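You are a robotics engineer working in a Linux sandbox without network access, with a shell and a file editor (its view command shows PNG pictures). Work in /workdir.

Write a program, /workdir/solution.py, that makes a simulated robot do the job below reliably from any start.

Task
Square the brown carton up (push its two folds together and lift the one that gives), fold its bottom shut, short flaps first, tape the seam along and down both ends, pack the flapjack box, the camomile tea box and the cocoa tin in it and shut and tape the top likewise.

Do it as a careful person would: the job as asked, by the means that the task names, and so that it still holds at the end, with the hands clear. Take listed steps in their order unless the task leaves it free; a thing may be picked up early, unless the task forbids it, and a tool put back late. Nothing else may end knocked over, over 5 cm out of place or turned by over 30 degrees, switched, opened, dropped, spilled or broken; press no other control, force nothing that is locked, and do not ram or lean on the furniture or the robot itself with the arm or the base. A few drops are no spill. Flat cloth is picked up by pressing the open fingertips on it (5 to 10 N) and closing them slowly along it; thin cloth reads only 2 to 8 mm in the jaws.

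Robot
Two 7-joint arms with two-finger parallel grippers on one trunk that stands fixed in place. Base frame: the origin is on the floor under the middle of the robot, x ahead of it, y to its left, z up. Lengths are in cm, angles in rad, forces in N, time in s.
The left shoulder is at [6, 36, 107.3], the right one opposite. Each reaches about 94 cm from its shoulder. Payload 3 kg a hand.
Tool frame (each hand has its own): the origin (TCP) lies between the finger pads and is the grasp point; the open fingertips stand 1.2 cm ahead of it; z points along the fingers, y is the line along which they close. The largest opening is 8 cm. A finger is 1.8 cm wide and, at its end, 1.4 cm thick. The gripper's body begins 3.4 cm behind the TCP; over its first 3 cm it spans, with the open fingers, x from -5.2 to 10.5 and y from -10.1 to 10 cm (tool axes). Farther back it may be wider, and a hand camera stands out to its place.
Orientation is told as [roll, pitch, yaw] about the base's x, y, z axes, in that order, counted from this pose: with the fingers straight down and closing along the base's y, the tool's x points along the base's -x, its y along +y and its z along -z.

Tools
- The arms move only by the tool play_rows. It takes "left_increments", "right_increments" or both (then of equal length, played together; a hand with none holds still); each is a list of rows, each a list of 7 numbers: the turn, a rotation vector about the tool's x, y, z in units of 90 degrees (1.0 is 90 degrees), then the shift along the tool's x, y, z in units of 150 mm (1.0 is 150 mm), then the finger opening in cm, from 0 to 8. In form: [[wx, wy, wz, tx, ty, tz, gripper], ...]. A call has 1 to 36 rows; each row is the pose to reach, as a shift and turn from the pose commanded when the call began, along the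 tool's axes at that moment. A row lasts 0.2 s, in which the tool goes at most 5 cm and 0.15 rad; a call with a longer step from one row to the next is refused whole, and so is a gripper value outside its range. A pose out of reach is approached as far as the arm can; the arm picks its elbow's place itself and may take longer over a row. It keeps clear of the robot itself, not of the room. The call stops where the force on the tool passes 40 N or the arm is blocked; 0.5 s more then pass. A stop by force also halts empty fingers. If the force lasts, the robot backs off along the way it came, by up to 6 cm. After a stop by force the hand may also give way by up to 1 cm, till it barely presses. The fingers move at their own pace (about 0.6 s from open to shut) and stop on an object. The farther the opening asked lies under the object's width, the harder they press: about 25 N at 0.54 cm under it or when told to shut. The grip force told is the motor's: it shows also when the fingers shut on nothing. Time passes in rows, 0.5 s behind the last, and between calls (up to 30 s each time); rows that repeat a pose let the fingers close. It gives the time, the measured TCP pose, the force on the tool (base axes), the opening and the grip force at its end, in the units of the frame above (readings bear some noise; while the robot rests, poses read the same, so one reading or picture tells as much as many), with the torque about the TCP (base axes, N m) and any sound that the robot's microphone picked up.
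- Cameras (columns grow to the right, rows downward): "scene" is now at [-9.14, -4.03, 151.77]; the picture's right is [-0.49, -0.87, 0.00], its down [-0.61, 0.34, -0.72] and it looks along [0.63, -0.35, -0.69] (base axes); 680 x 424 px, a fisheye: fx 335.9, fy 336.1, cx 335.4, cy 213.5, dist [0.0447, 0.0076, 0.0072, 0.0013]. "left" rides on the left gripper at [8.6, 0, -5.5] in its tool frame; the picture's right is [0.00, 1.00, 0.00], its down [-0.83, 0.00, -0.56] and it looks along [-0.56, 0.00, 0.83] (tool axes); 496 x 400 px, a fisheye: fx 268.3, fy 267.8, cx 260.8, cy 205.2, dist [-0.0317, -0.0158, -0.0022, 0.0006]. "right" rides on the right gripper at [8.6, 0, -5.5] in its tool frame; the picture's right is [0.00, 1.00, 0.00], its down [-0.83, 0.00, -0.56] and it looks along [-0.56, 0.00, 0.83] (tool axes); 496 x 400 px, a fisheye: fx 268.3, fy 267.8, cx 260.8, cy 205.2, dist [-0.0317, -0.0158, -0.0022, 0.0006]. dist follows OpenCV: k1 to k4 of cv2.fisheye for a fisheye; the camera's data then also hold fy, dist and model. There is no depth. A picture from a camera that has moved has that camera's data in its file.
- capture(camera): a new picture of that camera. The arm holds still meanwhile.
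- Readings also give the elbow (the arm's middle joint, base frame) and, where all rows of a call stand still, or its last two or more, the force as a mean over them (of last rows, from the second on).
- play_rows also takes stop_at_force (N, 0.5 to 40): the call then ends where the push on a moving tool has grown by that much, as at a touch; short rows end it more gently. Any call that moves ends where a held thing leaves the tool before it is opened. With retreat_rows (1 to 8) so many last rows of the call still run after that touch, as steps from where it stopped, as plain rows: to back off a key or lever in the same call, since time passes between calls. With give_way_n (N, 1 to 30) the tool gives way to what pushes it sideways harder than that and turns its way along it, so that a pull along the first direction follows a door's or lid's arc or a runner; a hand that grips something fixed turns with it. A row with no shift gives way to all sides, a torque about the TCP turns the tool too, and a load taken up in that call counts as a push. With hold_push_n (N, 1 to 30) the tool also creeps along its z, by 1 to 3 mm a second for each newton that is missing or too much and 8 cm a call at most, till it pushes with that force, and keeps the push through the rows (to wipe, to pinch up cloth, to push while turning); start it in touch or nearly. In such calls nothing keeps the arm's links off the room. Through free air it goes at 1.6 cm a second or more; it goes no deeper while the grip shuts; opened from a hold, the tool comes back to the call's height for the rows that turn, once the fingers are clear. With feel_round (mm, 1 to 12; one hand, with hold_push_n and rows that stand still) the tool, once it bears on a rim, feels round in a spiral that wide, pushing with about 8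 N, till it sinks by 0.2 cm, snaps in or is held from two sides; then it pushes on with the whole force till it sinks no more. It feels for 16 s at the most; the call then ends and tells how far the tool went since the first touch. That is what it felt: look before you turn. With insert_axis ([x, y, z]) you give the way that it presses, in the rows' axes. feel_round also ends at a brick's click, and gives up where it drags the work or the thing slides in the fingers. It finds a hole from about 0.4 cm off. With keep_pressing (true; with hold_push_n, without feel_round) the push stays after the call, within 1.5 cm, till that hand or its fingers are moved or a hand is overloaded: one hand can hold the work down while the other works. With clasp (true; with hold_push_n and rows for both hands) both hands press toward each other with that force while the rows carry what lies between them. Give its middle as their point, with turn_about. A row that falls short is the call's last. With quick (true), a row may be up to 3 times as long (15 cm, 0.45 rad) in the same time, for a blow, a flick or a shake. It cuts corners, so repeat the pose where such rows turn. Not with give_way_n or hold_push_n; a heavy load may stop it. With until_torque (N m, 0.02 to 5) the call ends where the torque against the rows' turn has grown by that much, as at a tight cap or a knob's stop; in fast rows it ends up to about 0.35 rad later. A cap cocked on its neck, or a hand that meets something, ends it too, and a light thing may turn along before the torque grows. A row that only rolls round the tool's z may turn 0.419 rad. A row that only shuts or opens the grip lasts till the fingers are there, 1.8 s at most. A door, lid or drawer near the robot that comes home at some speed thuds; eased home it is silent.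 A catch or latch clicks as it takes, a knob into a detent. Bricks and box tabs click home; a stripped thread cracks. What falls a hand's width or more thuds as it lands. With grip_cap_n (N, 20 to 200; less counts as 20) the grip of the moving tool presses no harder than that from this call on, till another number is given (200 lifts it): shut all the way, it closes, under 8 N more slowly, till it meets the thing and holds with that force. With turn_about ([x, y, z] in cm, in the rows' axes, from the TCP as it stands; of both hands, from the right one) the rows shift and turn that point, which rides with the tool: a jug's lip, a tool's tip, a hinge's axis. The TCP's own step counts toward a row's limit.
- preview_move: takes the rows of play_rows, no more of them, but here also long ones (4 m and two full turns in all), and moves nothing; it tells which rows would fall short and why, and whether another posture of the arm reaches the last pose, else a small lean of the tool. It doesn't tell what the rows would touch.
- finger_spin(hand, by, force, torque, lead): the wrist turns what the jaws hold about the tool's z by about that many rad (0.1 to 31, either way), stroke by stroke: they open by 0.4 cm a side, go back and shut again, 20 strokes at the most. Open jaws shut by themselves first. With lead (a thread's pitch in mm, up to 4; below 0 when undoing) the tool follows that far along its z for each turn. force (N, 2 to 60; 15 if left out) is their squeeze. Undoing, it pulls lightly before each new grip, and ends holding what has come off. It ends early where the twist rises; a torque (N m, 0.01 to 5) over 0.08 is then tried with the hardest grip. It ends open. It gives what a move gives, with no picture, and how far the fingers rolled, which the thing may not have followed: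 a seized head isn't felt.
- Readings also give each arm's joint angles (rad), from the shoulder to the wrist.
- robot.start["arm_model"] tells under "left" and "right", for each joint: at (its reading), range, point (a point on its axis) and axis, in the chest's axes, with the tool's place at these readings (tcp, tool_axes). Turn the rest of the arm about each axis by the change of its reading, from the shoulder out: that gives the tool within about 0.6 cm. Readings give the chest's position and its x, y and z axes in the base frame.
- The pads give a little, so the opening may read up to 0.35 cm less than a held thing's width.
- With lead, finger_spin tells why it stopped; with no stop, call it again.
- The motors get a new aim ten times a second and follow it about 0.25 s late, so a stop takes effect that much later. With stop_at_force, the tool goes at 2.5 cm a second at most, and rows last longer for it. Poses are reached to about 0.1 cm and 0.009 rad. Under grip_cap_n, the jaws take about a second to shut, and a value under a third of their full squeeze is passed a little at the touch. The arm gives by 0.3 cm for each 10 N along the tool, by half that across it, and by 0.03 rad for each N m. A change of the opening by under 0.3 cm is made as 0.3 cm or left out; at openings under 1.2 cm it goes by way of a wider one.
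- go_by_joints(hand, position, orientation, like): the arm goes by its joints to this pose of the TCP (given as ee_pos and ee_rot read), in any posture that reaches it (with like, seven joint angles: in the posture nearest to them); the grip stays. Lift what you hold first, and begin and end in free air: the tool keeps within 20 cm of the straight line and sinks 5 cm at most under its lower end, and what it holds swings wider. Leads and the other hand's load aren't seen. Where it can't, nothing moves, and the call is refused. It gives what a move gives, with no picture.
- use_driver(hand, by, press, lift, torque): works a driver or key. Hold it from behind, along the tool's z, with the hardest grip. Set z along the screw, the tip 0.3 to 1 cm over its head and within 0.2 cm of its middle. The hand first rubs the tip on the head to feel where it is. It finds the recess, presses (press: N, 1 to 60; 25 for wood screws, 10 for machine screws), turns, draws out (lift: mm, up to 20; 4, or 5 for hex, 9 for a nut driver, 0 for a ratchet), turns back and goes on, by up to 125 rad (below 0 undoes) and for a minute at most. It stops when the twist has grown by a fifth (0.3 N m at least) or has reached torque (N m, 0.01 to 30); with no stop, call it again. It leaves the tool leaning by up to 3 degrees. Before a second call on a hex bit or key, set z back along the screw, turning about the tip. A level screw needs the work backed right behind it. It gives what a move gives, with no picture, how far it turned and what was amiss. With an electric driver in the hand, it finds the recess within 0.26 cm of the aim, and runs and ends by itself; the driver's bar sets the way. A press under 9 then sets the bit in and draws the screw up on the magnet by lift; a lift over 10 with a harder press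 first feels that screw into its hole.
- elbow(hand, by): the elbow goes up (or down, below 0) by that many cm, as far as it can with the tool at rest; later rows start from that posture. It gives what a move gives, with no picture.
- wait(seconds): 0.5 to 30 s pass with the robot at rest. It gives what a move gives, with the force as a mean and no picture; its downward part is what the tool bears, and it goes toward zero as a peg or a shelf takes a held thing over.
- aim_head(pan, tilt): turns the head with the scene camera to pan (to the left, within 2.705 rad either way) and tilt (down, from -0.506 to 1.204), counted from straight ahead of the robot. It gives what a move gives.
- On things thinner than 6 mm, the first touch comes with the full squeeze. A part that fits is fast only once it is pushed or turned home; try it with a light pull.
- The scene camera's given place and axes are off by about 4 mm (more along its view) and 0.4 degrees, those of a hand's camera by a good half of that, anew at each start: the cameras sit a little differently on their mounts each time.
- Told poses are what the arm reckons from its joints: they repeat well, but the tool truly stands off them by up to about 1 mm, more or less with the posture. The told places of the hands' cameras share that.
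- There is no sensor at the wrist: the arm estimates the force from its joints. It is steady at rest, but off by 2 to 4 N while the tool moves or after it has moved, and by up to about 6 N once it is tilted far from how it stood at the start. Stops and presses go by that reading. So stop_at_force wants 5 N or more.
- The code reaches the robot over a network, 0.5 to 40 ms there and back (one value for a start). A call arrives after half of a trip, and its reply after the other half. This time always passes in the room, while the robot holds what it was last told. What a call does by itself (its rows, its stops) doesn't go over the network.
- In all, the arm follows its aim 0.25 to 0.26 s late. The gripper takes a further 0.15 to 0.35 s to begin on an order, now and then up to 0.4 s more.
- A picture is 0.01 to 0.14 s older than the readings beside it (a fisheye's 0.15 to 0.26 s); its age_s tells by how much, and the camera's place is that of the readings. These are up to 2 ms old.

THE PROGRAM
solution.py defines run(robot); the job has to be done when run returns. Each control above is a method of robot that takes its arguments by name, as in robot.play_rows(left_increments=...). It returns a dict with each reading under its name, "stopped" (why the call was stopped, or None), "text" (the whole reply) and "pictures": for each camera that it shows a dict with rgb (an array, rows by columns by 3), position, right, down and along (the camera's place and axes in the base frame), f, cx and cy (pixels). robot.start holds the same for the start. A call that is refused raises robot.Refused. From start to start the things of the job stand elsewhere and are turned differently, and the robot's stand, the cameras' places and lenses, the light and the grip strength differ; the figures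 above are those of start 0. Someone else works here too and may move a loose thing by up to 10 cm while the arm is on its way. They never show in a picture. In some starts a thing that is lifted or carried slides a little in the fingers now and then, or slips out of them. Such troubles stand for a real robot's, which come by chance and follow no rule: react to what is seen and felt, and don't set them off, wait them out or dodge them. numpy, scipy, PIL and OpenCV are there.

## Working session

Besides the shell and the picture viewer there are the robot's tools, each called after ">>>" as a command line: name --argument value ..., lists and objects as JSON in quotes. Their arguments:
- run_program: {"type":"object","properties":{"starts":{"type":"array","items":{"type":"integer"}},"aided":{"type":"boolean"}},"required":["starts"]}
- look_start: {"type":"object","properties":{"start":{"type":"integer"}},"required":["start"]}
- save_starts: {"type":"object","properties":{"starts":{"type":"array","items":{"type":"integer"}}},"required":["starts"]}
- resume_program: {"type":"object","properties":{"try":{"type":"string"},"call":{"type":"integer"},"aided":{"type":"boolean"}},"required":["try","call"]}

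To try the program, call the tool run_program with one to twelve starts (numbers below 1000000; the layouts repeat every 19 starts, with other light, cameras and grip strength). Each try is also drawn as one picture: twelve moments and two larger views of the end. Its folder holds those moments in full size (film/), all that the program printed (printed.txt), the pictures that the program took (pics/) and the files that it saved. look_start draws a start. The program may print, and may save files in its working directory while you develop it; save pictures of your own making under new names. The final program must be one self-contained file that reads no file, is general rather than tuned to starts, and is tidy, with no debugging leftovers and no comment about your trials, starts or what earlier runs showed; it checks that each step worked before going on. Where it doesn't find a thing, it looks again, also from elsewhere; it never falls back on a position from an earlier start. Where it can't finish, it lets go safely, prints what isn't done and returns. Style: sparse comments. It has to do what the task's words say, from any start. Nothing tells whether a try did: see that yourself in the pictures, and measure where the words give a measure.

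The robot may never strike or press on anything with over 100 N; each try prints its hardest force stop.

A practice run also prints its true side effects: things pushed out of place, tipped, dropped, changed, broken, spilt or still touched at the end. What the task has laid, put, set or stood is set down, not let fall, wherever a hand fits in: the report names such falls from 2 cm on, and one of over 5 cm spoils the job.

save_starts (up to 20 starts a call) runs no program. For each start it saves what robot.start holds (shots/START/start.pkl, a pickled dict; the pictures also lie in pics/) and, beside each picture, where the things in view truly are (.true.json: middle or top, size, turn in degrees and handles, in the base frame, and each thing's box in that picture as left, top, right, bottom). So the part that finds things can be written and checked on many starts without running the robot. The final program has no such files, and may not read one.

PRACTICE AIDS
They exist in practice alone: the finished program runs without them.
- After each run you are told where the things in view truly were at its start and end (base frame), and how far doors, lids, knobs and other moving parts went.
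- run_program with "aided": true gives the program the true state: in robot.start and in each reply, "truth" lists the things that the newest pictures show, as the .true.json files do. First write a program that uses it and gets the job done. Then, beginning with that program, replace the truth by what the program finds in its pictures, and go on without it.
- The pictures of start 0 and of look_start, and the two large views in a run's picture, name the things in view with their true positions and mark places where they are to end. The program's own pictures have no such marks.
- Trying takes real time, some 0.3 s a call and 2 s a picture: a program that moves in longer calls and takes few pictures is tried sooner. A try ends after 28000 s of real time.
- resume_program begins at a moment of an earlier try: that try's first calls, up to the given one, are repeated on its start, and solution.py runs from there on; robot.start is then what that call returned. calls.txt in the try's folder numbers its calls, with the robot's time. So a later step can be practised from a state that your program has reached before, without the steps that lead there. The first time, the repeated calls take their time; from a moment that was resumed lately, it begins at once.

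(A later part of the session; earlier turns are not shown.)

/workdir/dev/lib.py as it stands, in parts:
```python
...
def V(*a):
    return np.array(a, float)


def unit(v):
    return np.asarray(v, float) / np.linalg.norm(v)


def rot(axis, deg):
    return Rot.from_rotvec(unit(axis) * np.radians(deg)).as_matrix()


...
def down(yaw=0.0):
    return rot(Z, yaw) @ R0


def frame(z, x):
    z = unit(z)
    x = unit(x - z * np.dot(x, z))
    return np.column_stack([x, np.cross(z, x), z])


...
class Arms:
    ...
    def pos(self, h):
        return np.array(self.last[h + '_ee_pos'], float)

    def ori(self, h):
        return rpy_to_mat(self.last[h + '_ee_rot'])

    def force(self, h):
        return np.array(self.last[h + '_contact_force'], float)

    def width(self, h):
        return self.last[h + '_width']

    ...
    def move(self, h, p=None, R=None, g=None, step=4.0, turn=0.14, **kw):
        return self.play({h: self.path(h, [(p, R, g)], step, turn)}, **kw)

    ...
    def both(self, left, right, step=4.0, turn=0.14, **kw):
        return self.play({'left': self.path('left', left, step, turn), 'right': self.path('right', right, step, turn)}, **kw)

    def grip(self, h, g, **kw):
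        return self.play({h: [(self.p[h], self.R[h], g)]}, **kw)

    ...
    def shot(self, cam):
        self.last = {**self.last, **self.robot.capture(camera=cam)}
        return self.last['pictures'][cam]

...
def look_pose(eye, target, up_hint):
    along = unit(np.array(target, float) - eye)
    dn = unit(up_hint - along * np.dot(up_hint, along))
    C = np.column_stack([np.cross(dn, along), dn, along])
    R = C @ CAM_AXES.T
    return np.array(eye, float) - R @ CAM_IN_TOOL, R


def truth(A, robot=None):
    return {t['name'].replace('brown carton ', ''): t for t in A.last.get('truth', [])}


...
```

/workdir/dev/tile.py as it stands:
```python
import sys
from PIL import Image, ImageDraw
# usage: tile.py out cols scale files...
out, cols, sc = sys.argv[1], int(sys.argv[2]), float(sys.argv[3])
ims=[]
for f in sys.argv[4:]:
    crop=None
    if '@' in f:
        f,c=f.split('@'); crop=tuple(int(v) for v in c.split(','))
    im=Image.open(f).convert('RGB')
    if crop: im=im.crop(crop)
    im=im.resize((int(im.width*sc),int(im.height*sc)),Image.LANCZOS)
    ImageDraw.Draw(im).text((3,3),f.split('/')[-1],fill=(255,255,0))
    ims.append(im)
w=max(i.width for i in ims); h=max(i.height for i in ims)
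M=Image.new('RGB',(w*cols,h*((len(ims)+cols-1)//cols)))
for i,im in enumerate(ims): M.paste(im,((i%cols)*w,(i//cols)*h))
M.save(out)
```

View /tmp/a.png

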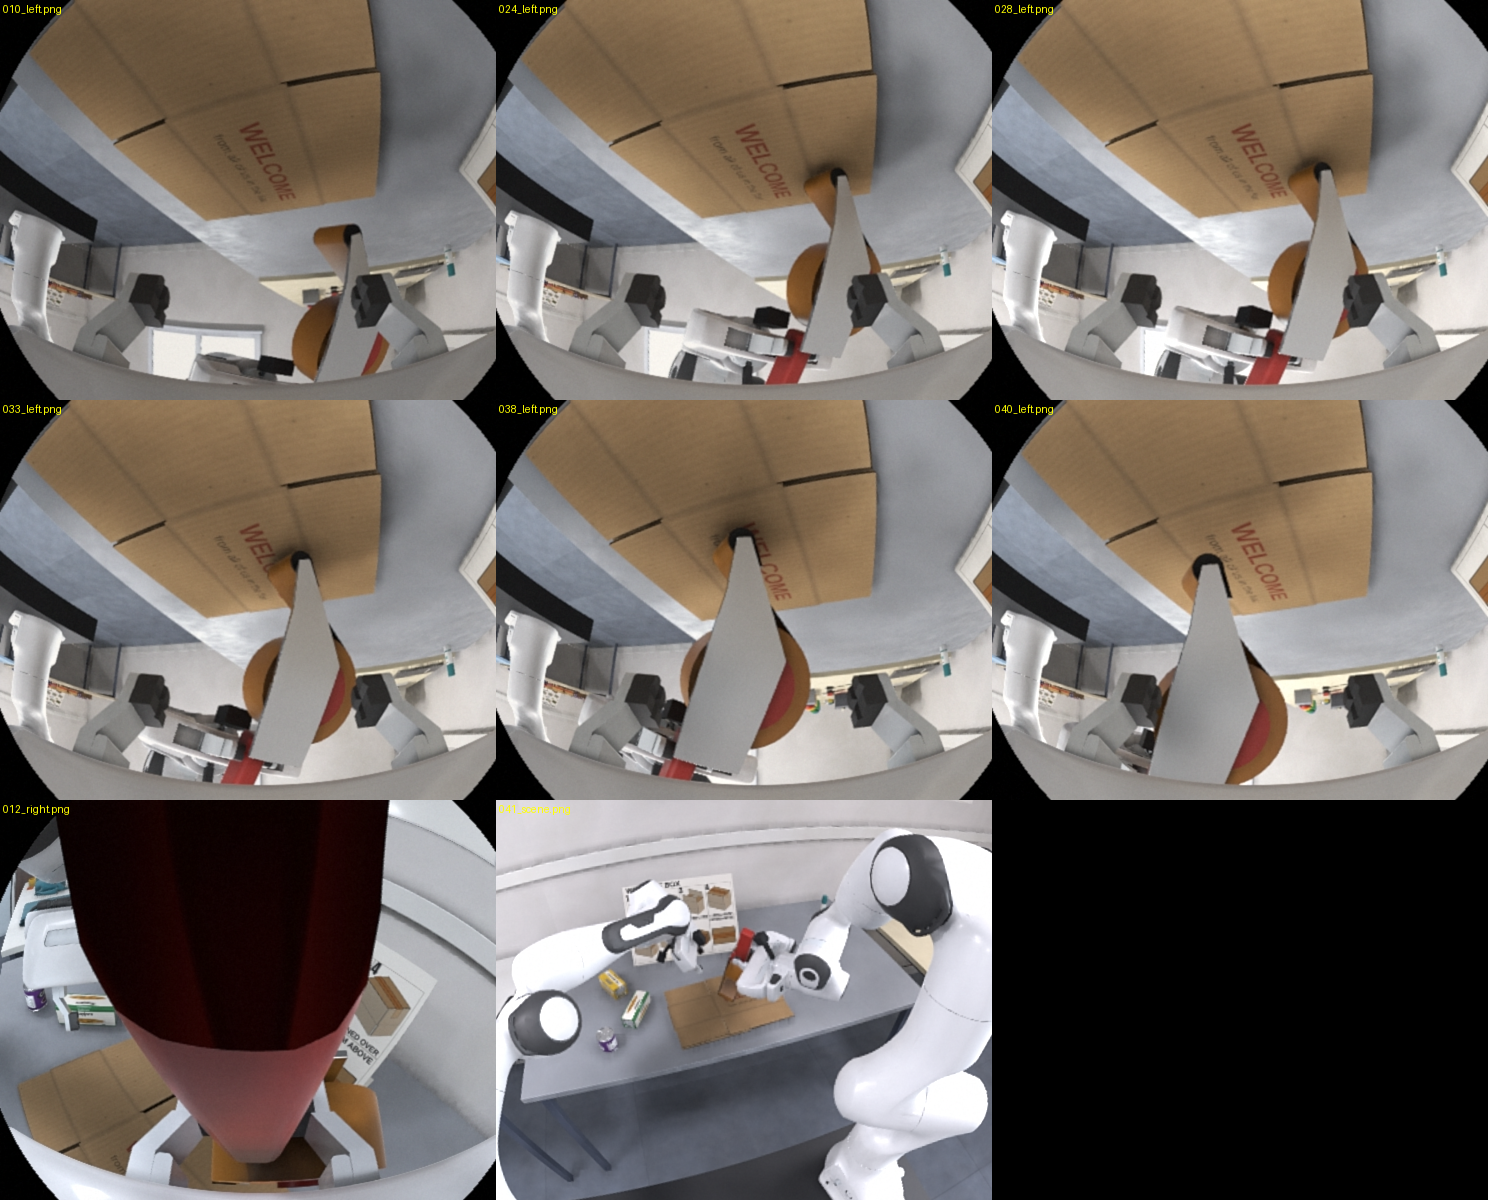

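```bash
cd /workdir; cat > dev/e3.py <<'E'
ROLLER = V(-18.5,-3.6,0)
def gun_pose(P, zdir, lean):
    R = frame(zdir, Z); R = rot(zdir, -lean) @ R
    return P - R @ ROLLER, R
def show(A, tag, cam='left'):
    s='%s F%s w%.2f'%(tag,np.round(A.force('right'),1),A.width('right')); A.shot(cam)
    t=truth(A).get('red tape gun')
    if t:
        Rt=A.ori('right'); p=A.pos('right')
        c=Rt.T@(V(*t['centre'])-p); h=Rt.T@(V(*t['handles'][0])-p); d=c-h
        s+=' c%s h%s pivot %.1f twist %.1f tilt %s'%(np.round(c,1),np.round(h,1),np.degrees(np.arctan2(d[2],-d[0])),np.degrees(np.arctan2(d[1],-d[0])),t['tilt'])
    print(s,[k for k in truth(A) if 'tape' in k and 'gun' not in k], [l for l in A.last['text'].split('\n') if 'sound' in l or 'hear' in l])
def run(robot):
    A = Arms(robot)
    robot.aim_head(pan=-0.5, tilt=0.7)
    yaw=28; u=rot(Z,yaw)@X; v=np.cross(Z,u)
    g=V(81.9,-57.9,76.9)-4.1*u-1.5*v
    pl,Rl=look_pose(V(74,-6,92),V(67,-31,79),Z)
    A.both([(V(60,10,105),),(pl,Rl)],[(g+Z*12,down(yaw),6.0)])
    A.move('right',g,step=2)
    A.grip('right',0.0); show(A,'gripped')
    A.move('right',g+Z*4,step=1); show(A,'lift')
    robot.wait(seconds=3); show(A,'wait')
    A.move('right',g+Z*22,step=2); show(A,'high')
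    zd=unit(X+Y); d=unit(Y-X)
    P=V(71,-36,76.4)
    p,R=gun_pose(P+Z*6,zd,15)
    A.move('right',p,R,step=2,turn=0.1); show(A,'above')
    A.move('right',*gun_pose(P+Z*1,zd,15),step=1); show(A,'near')
    for k in (0,-0.6,-1.0):
        A.move('right',*gun_pose(P+Z*k,zd,15),step=0.3); show(A,'k%s'%k)
E
cat dev/lib.py dev/e3.py > solution.py
```

```text
(no output)
```

>>> run_program --starts '[1]' --aided true

```text
start 1: the program ran to its end; ended at 27 s after 21 calls; force stops 0; side effects: welcome gun is still touched; picture: runs/017_start1/film.png
truly, at the start (base frame, cm): brown carton middle [66.6, -15.1, 74.2], turned -87.0 degrees; flapjack box middle [71.8, 6.3, 76.1], turned 152.0 degrees; brown carton inside top [61.7, -15.3, 81.8], turned -87.0 degrees; camomile tea box middle [86.4, 13.5, 76.4], turned -152.0 degrees; cocoa tin middle [60.6, 16.3, 76.8], turned 78.0 degrees; brown carton back bottom flap middle [58.1, -30.5, 75.1], turned to 0.0 degrees (shut 90.0, open 0.0); brown carton back wall middle [67.5, -30.0, 75.1], turned to 178.0 degrees (shut 90.0, open 0.0); brown carton front bottom flap middle [57.3, -15.6, 74.2], turned to 0.0 degrees (shut 90.0, open 0.0); brown carton back top flap middle [76.8, -29.5, 75.1], turned to 0.0 degrees (shut 90.0, open 0.0); brown carton left bottom flap middle [57.5, -12.0, 74.8], turned to 0.0 degrees (shut 90.0, open 0.0); brown carton left wall middle [66.4, -11.5, 74.8], turned to 2.0 degrees (shut 90.0, open 0.0); brown carton front top flap middle [76.0, -14.5, 74.2], turned to 0.0 degrees (shut 90.0, open 0.0); brown carton left top flap middle [75.4, -11.0, 74.8], turned to 0.0 degrees (shut 90.0, open 0.0); red tape gun middle [81.9, -57.9, 76.9], turned 28.0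 degrees
truly, at the end (base frame, cm): flapjack box middle [71.8, 6.3, 76.1], turned 152.0 degrees; brown carton inside top [61.7, -15.6, 82.2], turned -87.0 degrees; camomile tea box middle [86.4, 13.5, 76.4], turned -152.0 degrees; cocoa tin middle [60.6, 16.3, 76.8], turned 78.0 degrees; red tape gun middle [72.1, -36.9, 91.1], turned -42.0 degrees; brown carton left top flap middle [75.4, -11.1, 75.3], turned to 0.0 degrees (shut 90.0, open 0.0); brown carton left wall middle [66.5, -11.6, 75.3], turned to 2.0 degrees (shut 90.0, open 0.0); brown carton front top flap middle [76.0, -14.5, 74.6], turned to -0.0 degrees (shut 90.0, open 0.0); brown carton back wall middle [67.5, -30.1, 74.9], turned to 178.0 degrees (shut 90.0, open 0.0); brown carton back top flap middle [76.9, -29.5, 74.9], turned to 0.0 degrees (shut 90.0, open 0.0); brown carton left bottom flap middle [57.5, -12.1, 75.3], turned to 0.0 degrees (shut 90.0, open 0.0); brown carton front bottom flap middle [57.3, -15.6, 74.6], turned to -0.0 degrees (shut 90.0, open 0.0); brown carton back bottom flap middle [58.1, -30.6, 74.9], turned to 0.0 degrees (shut 90.0, open 0.0); carton leaflet middle [105.5, -16.2, 87.3], turned -94.0 degrees
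truly, parts that move: brown carton back bottom flap turns from 90 (shut) to 0 (open) degrees: 0 at the start, 0 to 0 on the way, 0 at the end; brown carton back wall turns from 90 (shut) to 0 (open) degrees: 178 at the start, 178 to 178 on the way, 178 at the end; brown carton front bottom flap turns from 90 (shut) to 0 (open) degrees: 0 at the start, 0 to 0 on the way, -0 at the end; brown carton back top flap turns from 90 (shut) to 0 (open) degrees: 0 at the start, 0 to 0 on the way, 0 at the end; brown carton left bottom flap turns from 90 (shut) to 0 (open) degrees: 0 at the start, 0 to 0 on the way, 0 at the end; brown carton left wall turns from 90 (shut) to 0 (open) degrees: 2 at the start, 2 to 2 on the way, 2 at the end; brown carton front top flap turns from 90 (shut) to 0 (open) degrees: 0 at the start, 0 to 0 on the way, -0 at the end; brown carton left top flap turns from 90 (shut) to 0 (open) degrees: 0 at the start, 0 to 0 on the way, 0 at the end
gripped F[-2.2  1.4  0. ] w2.20 c[-4.   1.7  0. ] h[ 5.3 -0.   0. ] pivot -0.1 twist 10.8 tilt 0 [] []
lift F[-0.3  2.2 -5.7] w2.20 c[-4.   1.7 -0.1] h[ 5.3 -0.1 -0. ] pivot -0.2 twist 10.3 tilt 0 [] []
wait F[-0.3  2.2 -5.7] w2.20 c[-4.1  1.7 -0.1] h[ 5.3 -0.1 -0.1] pivot 0.4 twist 10.8 tilt 0 [] []
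high F[ 0.8  1.4 -5.1] w2.20 c[-4.1  1.7  0.1] h[5.3 0.  0.1] pivot -0.1 twist 10.3 tilt 0 [] []
above F[-2.6 -4.9 -0.5] w2.20 c[-4.   1.7  0. ] h[ 5.3  0.  -0.1] pivot 0.9 twist 10.3 tilt 91 [] []
near F[-1.9 -2.6 -1.4] w2.20 c[-4.1  1.7  0. ] h[ 5.2  0.  -0. ] pivot 0.4 twist 10.2 tilt 91 [] []
k0 F[-2.8 -3.6 -0.9] w2.20 c[-4.1  1.7  0. ] h[ 5.3  0.  -0. ] pivot 0.4 twist 10.2 tilt 91 [] []
k-0.6 F[-2.6 -2.9 -1.7] w2.20 c[-4.1  1.8  0.1] h[ 5.3  0.  -0. ] pivot 0.8 twist 10.5 tilt 91 [] []
k-1.0 F[-3.6 -2.9  7.5] w2.20 c[-4.   1.7  0.1] h[ 5.3  0.  -0.1] pivot 0.7 twist 10.4 tilt 91 [] []
```

```bash
cd /workdir; ls runs/017_start1/pics/*.png | xargs -n1 basename | tr '\n' ' '; P=runs/017_start1/pics; python3 dev/tile.py /tmp/a.png 3 1.0 runs/016_start1/pics/010_left.png $(ls $P/*_left.png | sed -n '6p;10p'); head -5 runs/016_start1/printed.txt
```

```text
000_left.png 000_right.png 000_scene.png 006_left.png 008_left.png 011_left.png 013_left.png 016_left.png 018_left.png 020_left.png 022_left.png 024_left.png gripped | l p[71.25, -15.76, 91.35] rpy[0.0, -29.0, -106.0] F[-0.5, 2.2, 0.3] w8.02 gf0 | r p[78.68, -61.27, 76.88] rpy[0.0, 0.0, 28.0] F[-1.4, 1.6, -2.3] w2.20 gf21 
[-0.1830127   0.1830127   0.96592583]
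above | l p[71.22, -15.75, 91.32] rpy[0.0, -29.0, -106.0] F[-1.9, 1.0, -0.6] w8.02 gf0 | r p[70.09, -35.1, 101.18] rpy[89.0, 75.0, -45.0] F[-1.6, -1.3, -1.2] w2.20 gf22 
near | l p[71.23, -15.74, 91.36] rpy[0.0, -29.0, -106.0] F[-1.6, 2.8, 0.6] w8.02 gf0 | r p[70.04, -35.05, 96.18] rpy[89.0, 75.0, -46.0] F[-2.8, -1.2, -2.5] w2.20 gf22 
k0.3 | l p[71.23, -15.75, 91.35] rpy[0.0, -29.0, -106.0] F[-1.7, 2.9, 0.8] w8.02 gf0 | r p[70.08, -35.07, 95.48] rpy[89.0, 75.0, -46.0] F[-2.4, -3.8, -1.8] w2.20 gf22 
```

View /tmp/a.png

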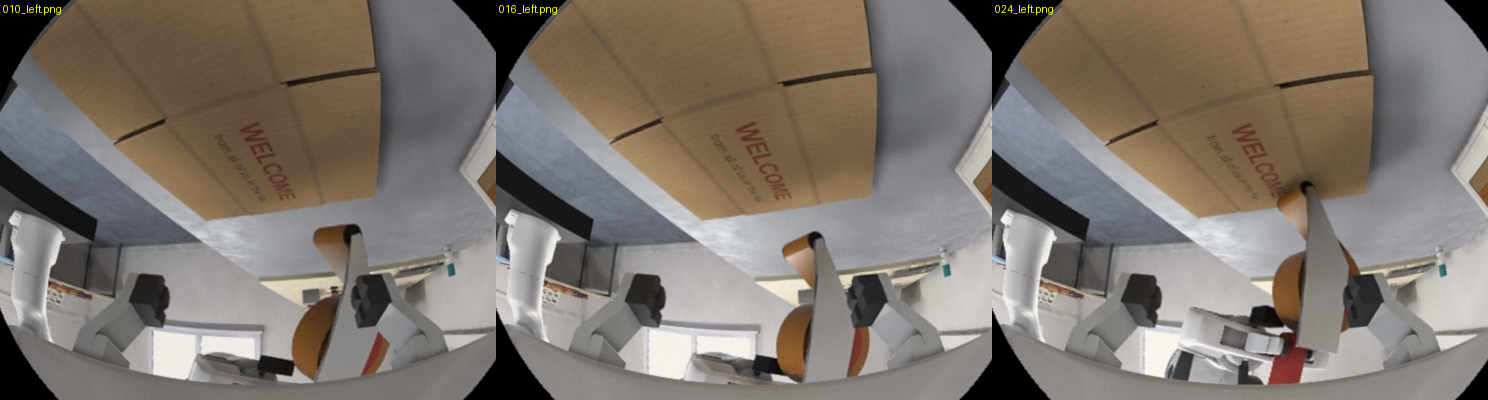

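```bash
cd /workdir; cat runs/017_start1/calls.txt | tail -12; python3 - <<'E'
s=open('dev/e3.py').read()
s=s[:s.index('def run')].replace('-18.5,-3.6','-18.2,-3.6')+'''def run(robot):
    A = Arms(robot)
    zd=unit(X+Y); d=unit(Y-X)
    P=V(70,-32,76.4)
    A.move('right',*gun_pose(P+Z*1,zd,15),step=1)
    for k in (-0.3,-0.6,-0.9):
        A.move('right',*gun_pose(P+Z*k,zd,15),step=0.3); show(A,'k%s'%k)
    for s in (1,3,6,9):
        A.move('right',*gun_pose(P-Z*0.9+d*s,zd,15),step=0.5); show(A,'s%s'%s)
    print([ (k,t) for k,t in truth(A).items() if 'tape' in k])
    A.move('right',*gun_pose(P+Z*2+d*11,zd,15),step=0.5); show(A,'up'); A.shot('scene')
'''
open('dev/e3.py','w').write(s)
E
cat dev/lib.py dev/e3.py > solution.py
```

```text
10 15.6 s play_rows
11 15.6 s capture
12 21.8 s play_rows
13 21.8 s capture
14 23.3 s play_rows
15 23.4 s capture
16 24.7 s play_rows
17 24.7 s capture
18 25.7 s play_rows
19 25.7 s capture
20 26.6 s play_rows
21 26.7 s capture
```

>>> resume_program --try "017_start1" --call 14 --aided true

```text
start 1: the program ran to its end; ended at 37 s after 18 calls; force stops 0; side effects: welcome gun is still touched; picture: runs/018_start1/film.png
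truly, at the start (base frame, cm): brown carton middle [66.6, -15.1, 74.2], turned -87.0 degrees; flapjack box middle [71.8, 6.3, 76.1], turned 152.0 degrees; brown carton inside top [61.7, -15.3, 81.8], turned -87.0 degrees; camomile tea box middle [86.4, 13.5, 76.4], turned -152.0 degrees; cocoa tin middle [60.6, 16.3, 76.8], turned 78.0 degrees; brown carton back bottom flap middle [58.1, -30.5, 75.1], turned to 0.0 degrees (shut 90.0, open 0.0); brown carton back wall middle [67.5, -30.0, 75.1], turned to 178.0 degrees (shut 90.0, open 0.0); brown carton front bottom flap middle [57.3, -15.6, 74.2], turned to 0.0 degrees (shut 90.0, open 0.0); brown carton back top flap middle [76.8, -29.5, 75.1], turned to 0.0 degrees (shut 90.0, open 0.0); brown carton left bottom flap middle [57.5, -12.0, 74.8], turned to 0.0 degrees (shut 90.0, open 0.0); brown carton left wall middle [66.4, -11.5, 74.8], turned to 2.0 degrees (shut 90.0, open 0.0); brown carton front top flap middle [76.0, -14.5, 74.2], turned to 0.0 degrees (shut 90.0, open 0.0); brown carton left top flap middle [75.4, -11.0, 74.8], turned to 0.0 degrees (shut 90.0, open 0.0); red tape gun middle [81.9, -57.9, 76.9], turned 28.0 degrees
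truly, at the end (base frame, cm): flapjack box middle [71.8, 6.3, 76.1], turned 152.0 degrees; brown carton inside top [61.7, -15.3, 81.8], turned -87.0 degrees; camomile tea box middle [86.4, 13.5, 76.4], turned -152.0 degrees; cocoa tin middle [60.6, 16.3, 76.8], turned 78.0 degrees; red tape gun middle [63.3, -25.3, 93.5], turned -45.0 degrees; brown carton left top flap middle [75.4, -11.0, 74.8], turned to 0.0 degrees (shut 90.0, open 0.0); brown carton left wall middle [66.4, -11.5, 74.8], turned to 2.0 degrees (shut 90.0, open 0.0); brown carton front top flap middle [76.0, -14.5, 74.2], turned to -0.0 degrees (shut 90.0, open 0.0); brown carton left bottom flap middle [57.5, -12.0, 74.8], turned to 0.0 degrees (shut 90.0, open 0.0); brown carton back wall middle [67.5, -30.0, 75.1], turned to 178.0 degrees (shut 90.0, open 0.0); brown carton back top flap middle [76.8, -29.5, 75.1], turned to 0.0 degrees (shut 90.0, open 0.0); brown carton front bottom flap middle [57.3, -15.6, 74.2], turned to 0.0 degrees (shut 90.0, open 0.0); brown carton back bottom flap middle [58.1, -30.5, 75.1], turned to 0.0 degrees (shut 90.0, open 0.0); carton leaflet middle [105.5, -16.2, 87.3], turned -94.0 degrees
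truly, parts that move: brown carton back bottom flap turns from 90 (shut) to 0 (open) degrees: 0 at the start, 0 to 0 on the way, 0 at the end; brown carton back wall turns from 90 (shut) to 0 (open) degrees: 178 at the start, 178 to 178 on the way, 178 at the end; brown carton front bottom flap turns from 90 (shut) to 0 (open) degrees: 0 at the start, 0 to 0 on the way, 0 at the end; brown carton back top flap turns from 90 (shut) to 0 (open) degrees: 0 at the start, 0 to 0 on the way, 0 at the end; brown carton left bottom flap turns from 90 (shut) to 0 (open) degrees: 0 at the start, 0 to 0 on the way, 0 at the end; brown carton left wall turns from 90 (shut) to 0 (open) degrees: 2 at the start, 2 to 2 on the way, 2 at the end; brown carton front top flap turns from 90 (shut) to 0 (open) degrees: 0 at the start, 0 to 0 on the way, -0 at the end; brown carton left top flap turns from 90 (shut) to 0 (open) degrees: 0 at the start, 0 to 0 on the way, 0 at the end
k-0.3 F[-3.7 -2.2 -0.1] w2.20 c[-4.1  1.7  0. ] h[ 5.2  0.  -0.1] pivot 0.4 twist 10.0 tilt 91 [] []
k-0.6 F[-4.8 -2.6  7.7] w2.20 c[-4.1  1.8  0.1] h[ 5.3 -0.  -0. ] pivot 0.4 twist 10.7 tilt 91 [] []
k-0.9 F[-5.6 -2.1 12.3] w2.20 c[-4.1  1.8  0. ] h[ 5.3  0.  -0. ] pivot 0.4 twist 10.6 tilt 91 [] []
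s1 F[-2.7 -3.3 11.4] w2.20 c[-4.1  1.8  0.1] h[ 5.3  0.  -0.1] pivot 1.1 twist 10.5 tilt 91 [] []
s3 F[-1.7 -3.2 13.7] w2.20 c[-4.   1.8  0.1] h[ 5.3 -0.  -0. ] pivot 0.6 twist 11.1 tilt 91 [] []
s6 F[-3.1 -2.9 15.3] w2.24 c[-4.   1.9  0. ] h[ 5.3 -0.1 -0.1] pivot 0.7 twist 12.1 tilt 91 [] []
s9 F[-0.9 -2.8 14.5] w2.28 c[-4.   1.9  0.1] h[ 5.3 -0.2  0. ] pivot 0.2 twist 13.0 tilt 91 [] []
[('red tape gun', {'name': 'red tape gun', 'centre': [65.2, -26.9, 91.4], 'size': [30.7, 12.5, 5.8], 'yaw': -42.0, 'tilt': 91, 'foot_top_z': [74.8, 108.0], 'handles': [[61.8, -23.6, 99.7]]})]
up F[-1.5 -3.1 -0.8] w2.20 c[-4.   1.8 -0. ] h[ 5.4  0.  -0. ] pivot 0.1 twist 10.6 tilt 90 [] []
```

```bash
cd /workdir; P=runs/018_start1/pics; python3 dev/tile.py /tmp/a.png 3 1.0 $(ls $P/*_left.png | tail -5) $(ls $P/*_scene.png | tail -1)@100,20,596,420
```

```text
(no output)
```

View /tmp/a.png

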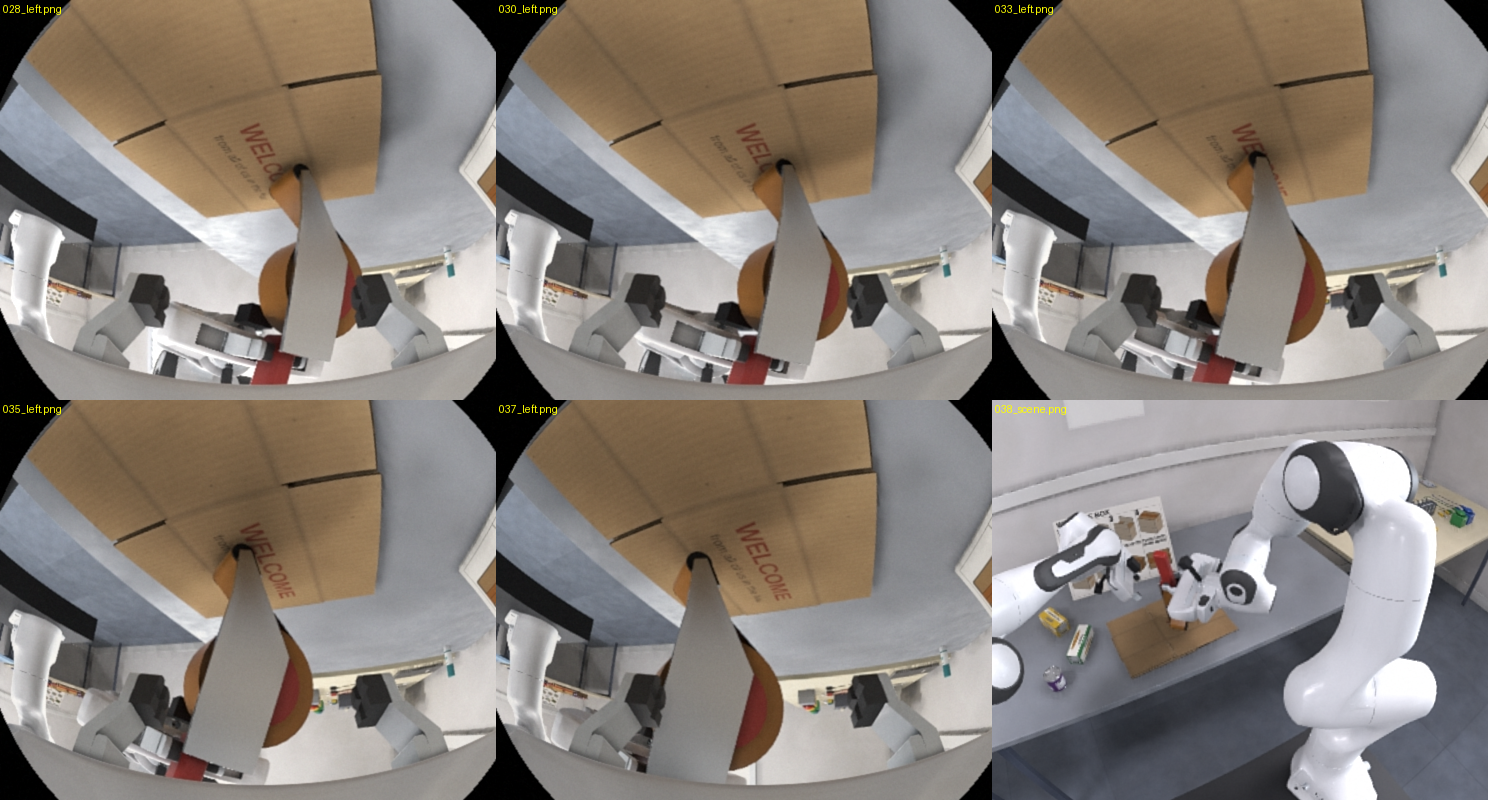

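```bash
cd /workdir; python3 - <<'E'
s=open('dev/e3.py').read()
s=s[:s.index('def run')]+'''def run(robot):
    A = Arms(robot)
    zd=unit(X+Y); d=unit(Y-X)
    P=V(70,-32,76.4)
    for lean,sg in ((-25,1),(45,1),(10,-1)):
        Q=P if sg>0 else P+d*7
        A.move('right',*gun_pose(Q+Z*2,zd,lean),step=2)
        A.move('right',*gun_pose(Q-Z*0.8,zd,lean),step=0.5); robot.wait(seconds=1.5); show(A,'down %s'%lean)
        A.move('right',*gun_pose(Q-Z*0.8+d*sg*7,zd,lean),step=0.5); show(A,'s')
        A.move('right',*gun_pose(Q+Z*2+d*sg*8,zd,lean),step=0.5); show(A,'up')
    p,R=gun_pose(V(66,-20,86),unit(X+Y),0)
    A.move('right',p,R); show(A,'near')
'''
open('dev/e3.py','w').write(s)
E
cat dev/lib.py dev/e3.py > solution.py
```

```text
(no output)
```

>>> resume_program --try "017_start1" --call 14 --aided true

```text
start 1: the program ran to its end; ended at 57 s after 26 calls; force stops 0; side effects: welcome gun is still touched; picture: runs/019_start1/film.png
truly, at the start (base frame, cm): brown carton middle [66.6, -15.1, 74.2], turned -87.0 degrees; flapjack box middle [71.8, 6.3, 76.1], turned 152.0 degrees; brown carton inside top [61.7, -15.3, 81.8], turned -87.0 degrees; camomile tea box middle [86.4, 13.5, 76.4], turned -152.0 degrees; cocoa tin middle [60.6, 16.3, 76.8], turned 78.0 degrees; brown carton back bottom flap middle [58.1, -30.5, 75.1], turned to 0.0 degrees (shut 90.0, open 0.0); brown carton back wall middle [67.5, -30.0, 75.1], turned to 178.0 degrees (shut 90.0, open 0.0); brown carton front bottom flap middle [57.3, -15.6, 74.2], turned to 0.0 degrees (shut 90.0, open 0.0); brown carton back top flap middle [76.8, -29.5, 75.1], turned to 0.0 degrees (shut 90.0, open 0.0); brown carton left bottom flap middle [57.5,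 -12.0, 74.8], turned to 0.0 degrees (shut 90.0, open 0.0); brown carton left wall middle [66.4, -11.5, 74.8], turned to 2.0 degrees (shut 90.0, open 0.0); brown carton front top flap middle [76.0, -14.5, 74.2], turned to 0.0 degrees (shut 90.0, open 0.0); brown carton left top flap middle [75.4, -11.0, 74.8], turned to 0.0 degrees (shut 90.0, open 0.0); red tape gun middle [81.9, -57.9, 76.9], turned 28.0 degrees
truly, at the end (base frame, cm): flapjack box middle [71.8, 6.3, 76.1], turned 152.0 degrees; brown carton inside top [61.7, -15.3, 81.8], turned -87.0 degrees; camomile tea box middle [86.4, 13.5, 76.4], turned -152.0 degrees; cocoa tin middle [60.6, 16.3, 76.8], turned 78.0 degrees; red tape gun middle [69.9, -23.8, 100.3], turned 40.0 degrees; brown carton left top flap middle [75.4, -11.0, 74.8], turned to 0.0 degrees (shut 90.0, open 0.0); brown carton left wall middle [66.4, -11.5, 74.8], turned to 2.0 degrees (shut 90.0, open 0.0); brown carton front top flap middle [76.0, -14.5, 74.2], turned to -0.0 degrees (shut 90.0, open 0.0); brown carton left bottom flap middle [57.5, -12.0, 74.8], turned to 0.0 degrees (shut 90.0, open 0.0); brown carton back wall middle [67.5, -30.0, 75.1], turned to 178.0 degrees (shut 90.0, open 0.0); brown carton back top flap middle [76.8, -29.5, 75.1], turned to 0.0 degrees (shut 90.0, open 0.0); brown carton front bottom flap middle [57.3, -15.6, 74.2], turned to 0.0 degrees (shut 90.0, open 0.0); brown carton back bottom flap middle [58.1, -30.5, 75.1], turned to 0.0 degrees (shut 90.0, open 0.0); carton leaflet middle [105.5, -16.2, 87.3], turned -94.0 degrees
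truly, parts that move: brown carton back bottom flap turns from 90 (shut) to 0 (open) degrees: 0 at the start, 0 to 0 on the way, 0 at the end; brown carton back wall turns from 90 (shut) to 0 (open) degrees: 178 at the start, 178 to 178 on the way, 178 at the end; brown carton front bottom flap turns from 90 (shut) to 0 (open) degrees: 0 at the start, 0 to 0 on the way, 0 at the end; brown carton back top flap turns from 90 (shut) to 0 (open) degrees: 0 at the start, 0 to 0 on the way, 0 at the end; brown carton left bottom flap turns from 90 (shut) to 0 (open) degrees: 0 at the start, 0 to 0 on the way, 0 at the end; brown carton left wall turns from 90 (shut) to 0 (open) degrees: 2 at the start, 2 to 2 on the way, 2 at the end; brown carton front top flap turns from 90 (shut) to 0 (open) degrees: 0 at the start, 0 to 0 on the way, -0 at the end; brown carton left top flap turns from 90 (shut) to 0 (open) degrees: 0 at the start, 0 to 0 on the way, 0 at the end
down -25 F[-2.5 -3.1  6.7] w2.20 c[-4.1  1.7  0.1] h[ 5.3  0.2 -0. ] pivot 1.0 twist 9.3 tilt 91 [] []
s F[-2.4 -2.7  5.8] w2.28 c[-4.1  1.5  0.1] h[5.3 0.3 0. ] pivot 0.4 twist 7.5 tilt 91 [] []
up F[-1.6 -1.8 -2.7] w2.20 c[-4.1  1.8  0.1] h[ 5.3  0.1 -0. ] pivot 0.9 twist 10.4 tilt 91 [] []
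down 45 F[-1.5 -2.7  3.8] w2.20 c[-3.9  1.7  0.1] h[ 5.5  0.  -0.1] pivot 1.0 twist 10.3 tilt 91 [] []
s F[-4.  -1.9  2.9] w2.20 c[-3.8  1.8  0. ] h[ 5.5 -0.1 -0.1] pivot 0.8 twist 11.3 tilt 91 [] []
up F[-2.7 -1.5 -2.1] w2.20 c[-3.9  1.7  0.1] h[ 5.5  0.  -0.1] pivot 1.6 twist 10.4 tilt 91 [] []
down 10 F[-4.  -2.  14.6] w2.20 c[-3.9  1.8  0.1] h[ 5.5  0.  -0.1] pivot 0.9 twist 10.6 tilt 91 [] []
s F[-4.4 -1.9  6.9] w2.20 c[-3.9  1.7  0.1] h[ 5.5  0.  -0.1] pivot 1.2 twist 10.2 tilt 91 [] []
up F[-3.7 -1.8 -3.3] w2.20 c[-3.9  1.7  0.1] h[ 5.5  0.1 -0.1] pivot 1.4 twist 10.3 tilt 91 [] []
near F[-3.4 -2.2 -1.6] w2.20 c[-3.8  1.8  0.1] h[ 5.5  0.  -0.1] pivot 1.3 twist 10.8 tilt 91 [] []
```

```bash
cd /workdir; P=runs/019_start1/pics; python3 dev/tile.py /tmp/a.png 3 1.0 $(ls $P/*_left.png | tail -9)
```

```text
(no output)
```

View /tmp/a.png

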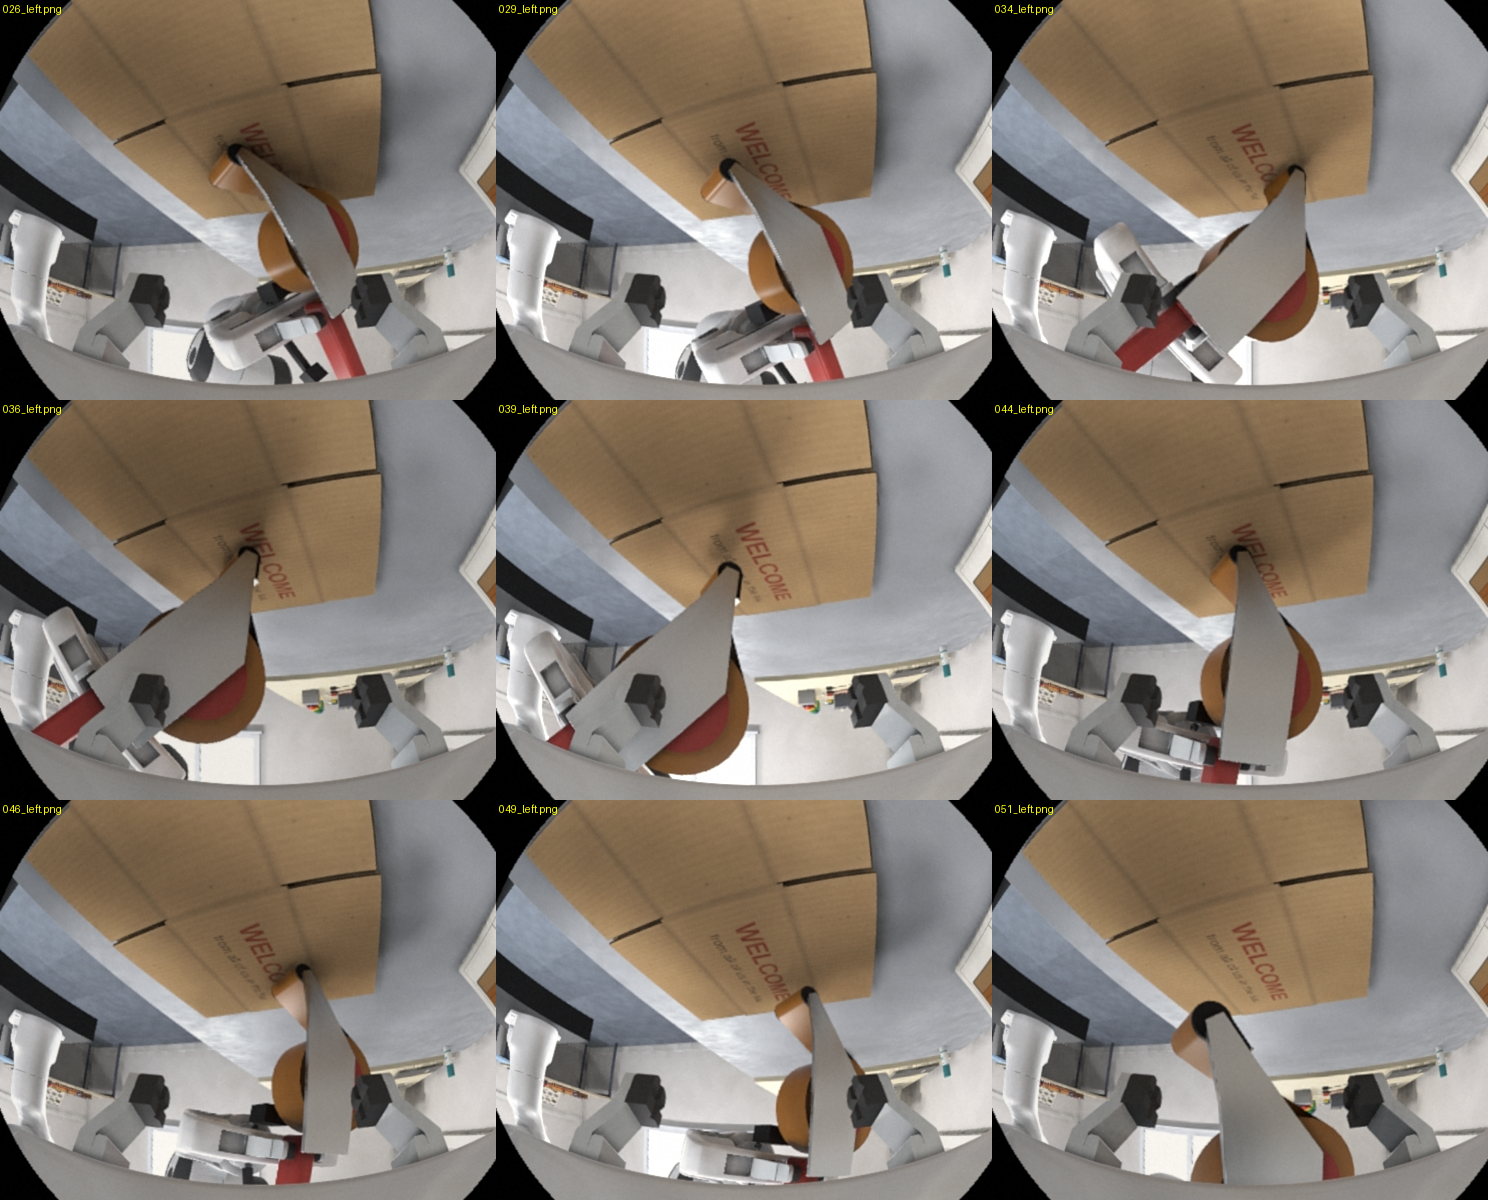

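```bash
cd /workdir; python3 - <<'E'
s=open('dev/e3.py').read()
s=s[:s.index('def run')]+'''def run(robot):
    A = Arms(robot)
    a=rot(Z,-87)@X; b=np.cross(Z,a)
    zd=-a; d=-b
    P=V(66.4,-11.5,76.2)-b*0.5
    pl,Rl=look_pose(V(70,14,92),P+Z*2,Z)
    A.move('left',pl,Rl)
    for lean,sg in ((10,1),):
        Q=P
        A.move('right',*gun_pose(Q+Z*2,zd,lean),step=2)
        A.move('right',*gun_pose(Q-Z*0.8,zd,lean),step=0.5); robot.wait(seconds=1.5); show(A,'down %s'%lean)
        for s in (2,4,7,10):
            A.move('right',*gun_pose(Q-Z*0.8+d*s,zd,lean),step=0.5); show(A,'s')
        A.move('right',*gun_pose(Q+Z*2+d*11,zd,lean),step=0.5); show(A,'up')
'''
open('dev/e3.py','w').write(s)
E
cat dev/lib.py dev/e3.py > solution.py
```

```text
(no output)
```

>>> resume_program --try "017_start1" --call 14 --aided true

```text
start 1: the program ran to its end; ended at 41 s after 15 calls; force stops 0; side effects: welcome gun is still touched; picture: runs/020_start1/film.png
truly, at the start (base frame, cm): brown carton middle [66.6, -15.1, 74.2], turned -87.0 degrees; flapjack box middle [71.8, 6.3, 76.1], turned 152.0 degrees; brown carton inside top [61.7, -15.3, 81.8], turned -87.0 degrees; camomile tea box middle [86.4, 13.5, 76.4], turned -152.0 degrees; cocoa tin middle [60.6, 16.3, 76.8], turned 78.0 degrees; brown carton back bottom flap middle [58.1, -30.5, 75.1], turned to 0.0 degrees (shut 90.0, open 0.0); brown carton back wall middle [67.5, -30.0, 75.1], turned to 178.0 degrees (shut 90.0, open 0.0); brown carton front bottom flap middle [57.3, -15.6, 74.2], turned to 0.0 degrees (shut 90.0, open 0.0); brown carton back top flap middle [76.8, -29.5, 75.1], turned to 0.0 degrees (shut 90.0, open 0.0); brown carton left bottom flap middle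 [57.5, -12.0, 74.8], turned to 0.0 degrees (shut 90.0, open 0.0); brown carton left wall middle [66.4, -11.5, 74.8], turned to 2.0 degrees (shut 90.0, open 0.0); brown carton front top flap middle [76.0, -14.5, 74.2], turned to 0.0 degrees (shut 90.0, open 0.0); brown carton left top flap middle [75.4, -11.0, 74.8], turned to 0.0 degrees (shut 90.0, open 0.0); red tape gun middle [81.9, -57.9, 76.9], turned 28.0 degrees
truly, at the end (base frame, cm): brown carton middle [66.6, -15.1, 74.2], turned -87.0 degrees; flapjack box middle [71.8, 6.3, 76.1], turned 152.0 degrees; brown carton inside top [61.7, -15.3, 81.9], turned -87.0 degrees; camomile tea box middle [86.4, 13.5, 76.4], turned -152.0 degrees; cocoa tin middle [60.6, 16.3, 76.8], turned 78.0 degrees; red tape gun middle [57.9, -11.9, 93.0], turned 2.0 degrees; brown carton left bottom flap middle [57.5, -12.0, 74.8], turned to 0.4 degrees (shut 90.0, open 0.0); brown carton left wall middle [66.4, -11.5, 74.8], turned to 2.0 degrees (shut 90.0, open 0.0); brown carton front bottom flap middle [57.3, -15.6, 74.2], turned to -0.0 degrees (shut 90.0, open 0.0); brown carton left top flap middle [75.4, -11.0, 74.8], turned to 0.0 degrees (shut 90.0, open 0.0); brown carton front top flap middle [76.0, -14.5, 74.2], turned to 0.0 degrees (shut 90.0, open 0.0); brown carton back bottom flap middle [58.1, -30.5, 75.1], turned to 0.0 degrees (shut 90.0, open 0.0); brown carton back wall middle [67.5, -30.0, 75.1], turned to 178.0 degrees (shut 90.0, open 0.0); brown carton back top flap middle [76.8, -29.5, 75.1], turned to 0.0 degrees (shut 90.0, open 0.0); carton leaflet middle [105.5, -16.2, 87.3], turned -94.0 degrees
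truly, parts that move: brown carton back bottom flap turns from 90 (shut) to 0 (open) degrees: 0 at the start, 0 to 0 on the way, 0 at the end; brown carton back wall turns from 90 (shut) to 0 (open) degrees: 178 at the start, 178 to 178 on the way, 178 at the end; brown carton front bottom flap turns from 90 (shut) to 0 (open) degrees: 0 at the start, 0 to 0.1 on the way, -0 at the end; brown carton back top flap turns from 90 (shut) to 0 (open) degrees: 0 at the start, 0 to 0 on the way, 0 at the end; brown carton left bottom flap turns from 90 (shut) to 0 (open) degrees: 0 at the start, 0 to 0.5 on the way, 0.4 at the end; brown carton left wall turns from 90 (shut) to 0 (open) degrees: 2 at the start, 2 to 2 on the way, 2 at the end; brown carton front top flap turns from 90 (shut) to 0 (open) degrees: 0 at the start, 0 to 0 on the way, 0 at the end; brown carton left top flap turns from 90 (shut) to 0 (open) degrees: 0 at the start, 0 to 0 on the way, 0 at the end
down 10 F[-1.5 -1.3 17.2] w2.20 c[-4.1  1.7  0.1] h[5.3 0.  0. ] pivot 0.4 twist 10.4 tilt 90 [] []
s F[ 3.5 -0.4 15.9] w2.20 c[-4.1  1.7  0.1] h[5.3 0.  0. ] pivot 0.3 twist 10.3 tilt 90 [] []
s F[ 2.1 -0.8 14.9] w2.20 c[-4.1  1.7 -0. ] h[ 5.3 -0.   0. ] pivot -0.3 twist 10.6 tilt 90 [] []
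s F[ 3.5 -2.  16.7] w2.20 c[-4.1  1.8  0. ] h[ 5.3 -0.  -0. ] pivot 0.3 twist 10.6 tilt 90 [] []
s F[ 2.8 -0.8 16.2] w2.20 c[-4.1  1.8 -0. ] h[5.3 0.  0. ] pivot -0.3 twist 10.4 tilt 90 [] []
up F[ 0.9 -0.7 -2.6] w2.20 c[-4.1  1.8  0. ] h[ 5.4 -0.  -0. ] pivot 0.3 twist 10.8 tilt 90 [] []
```

```bash
cd /workdir; P=runs/020_start1/pics; python3 dev/tile.py /tmp/a.png 3 1.0 $(ls $P/*_left.png | tail -6)
```

```text
(no output)
```

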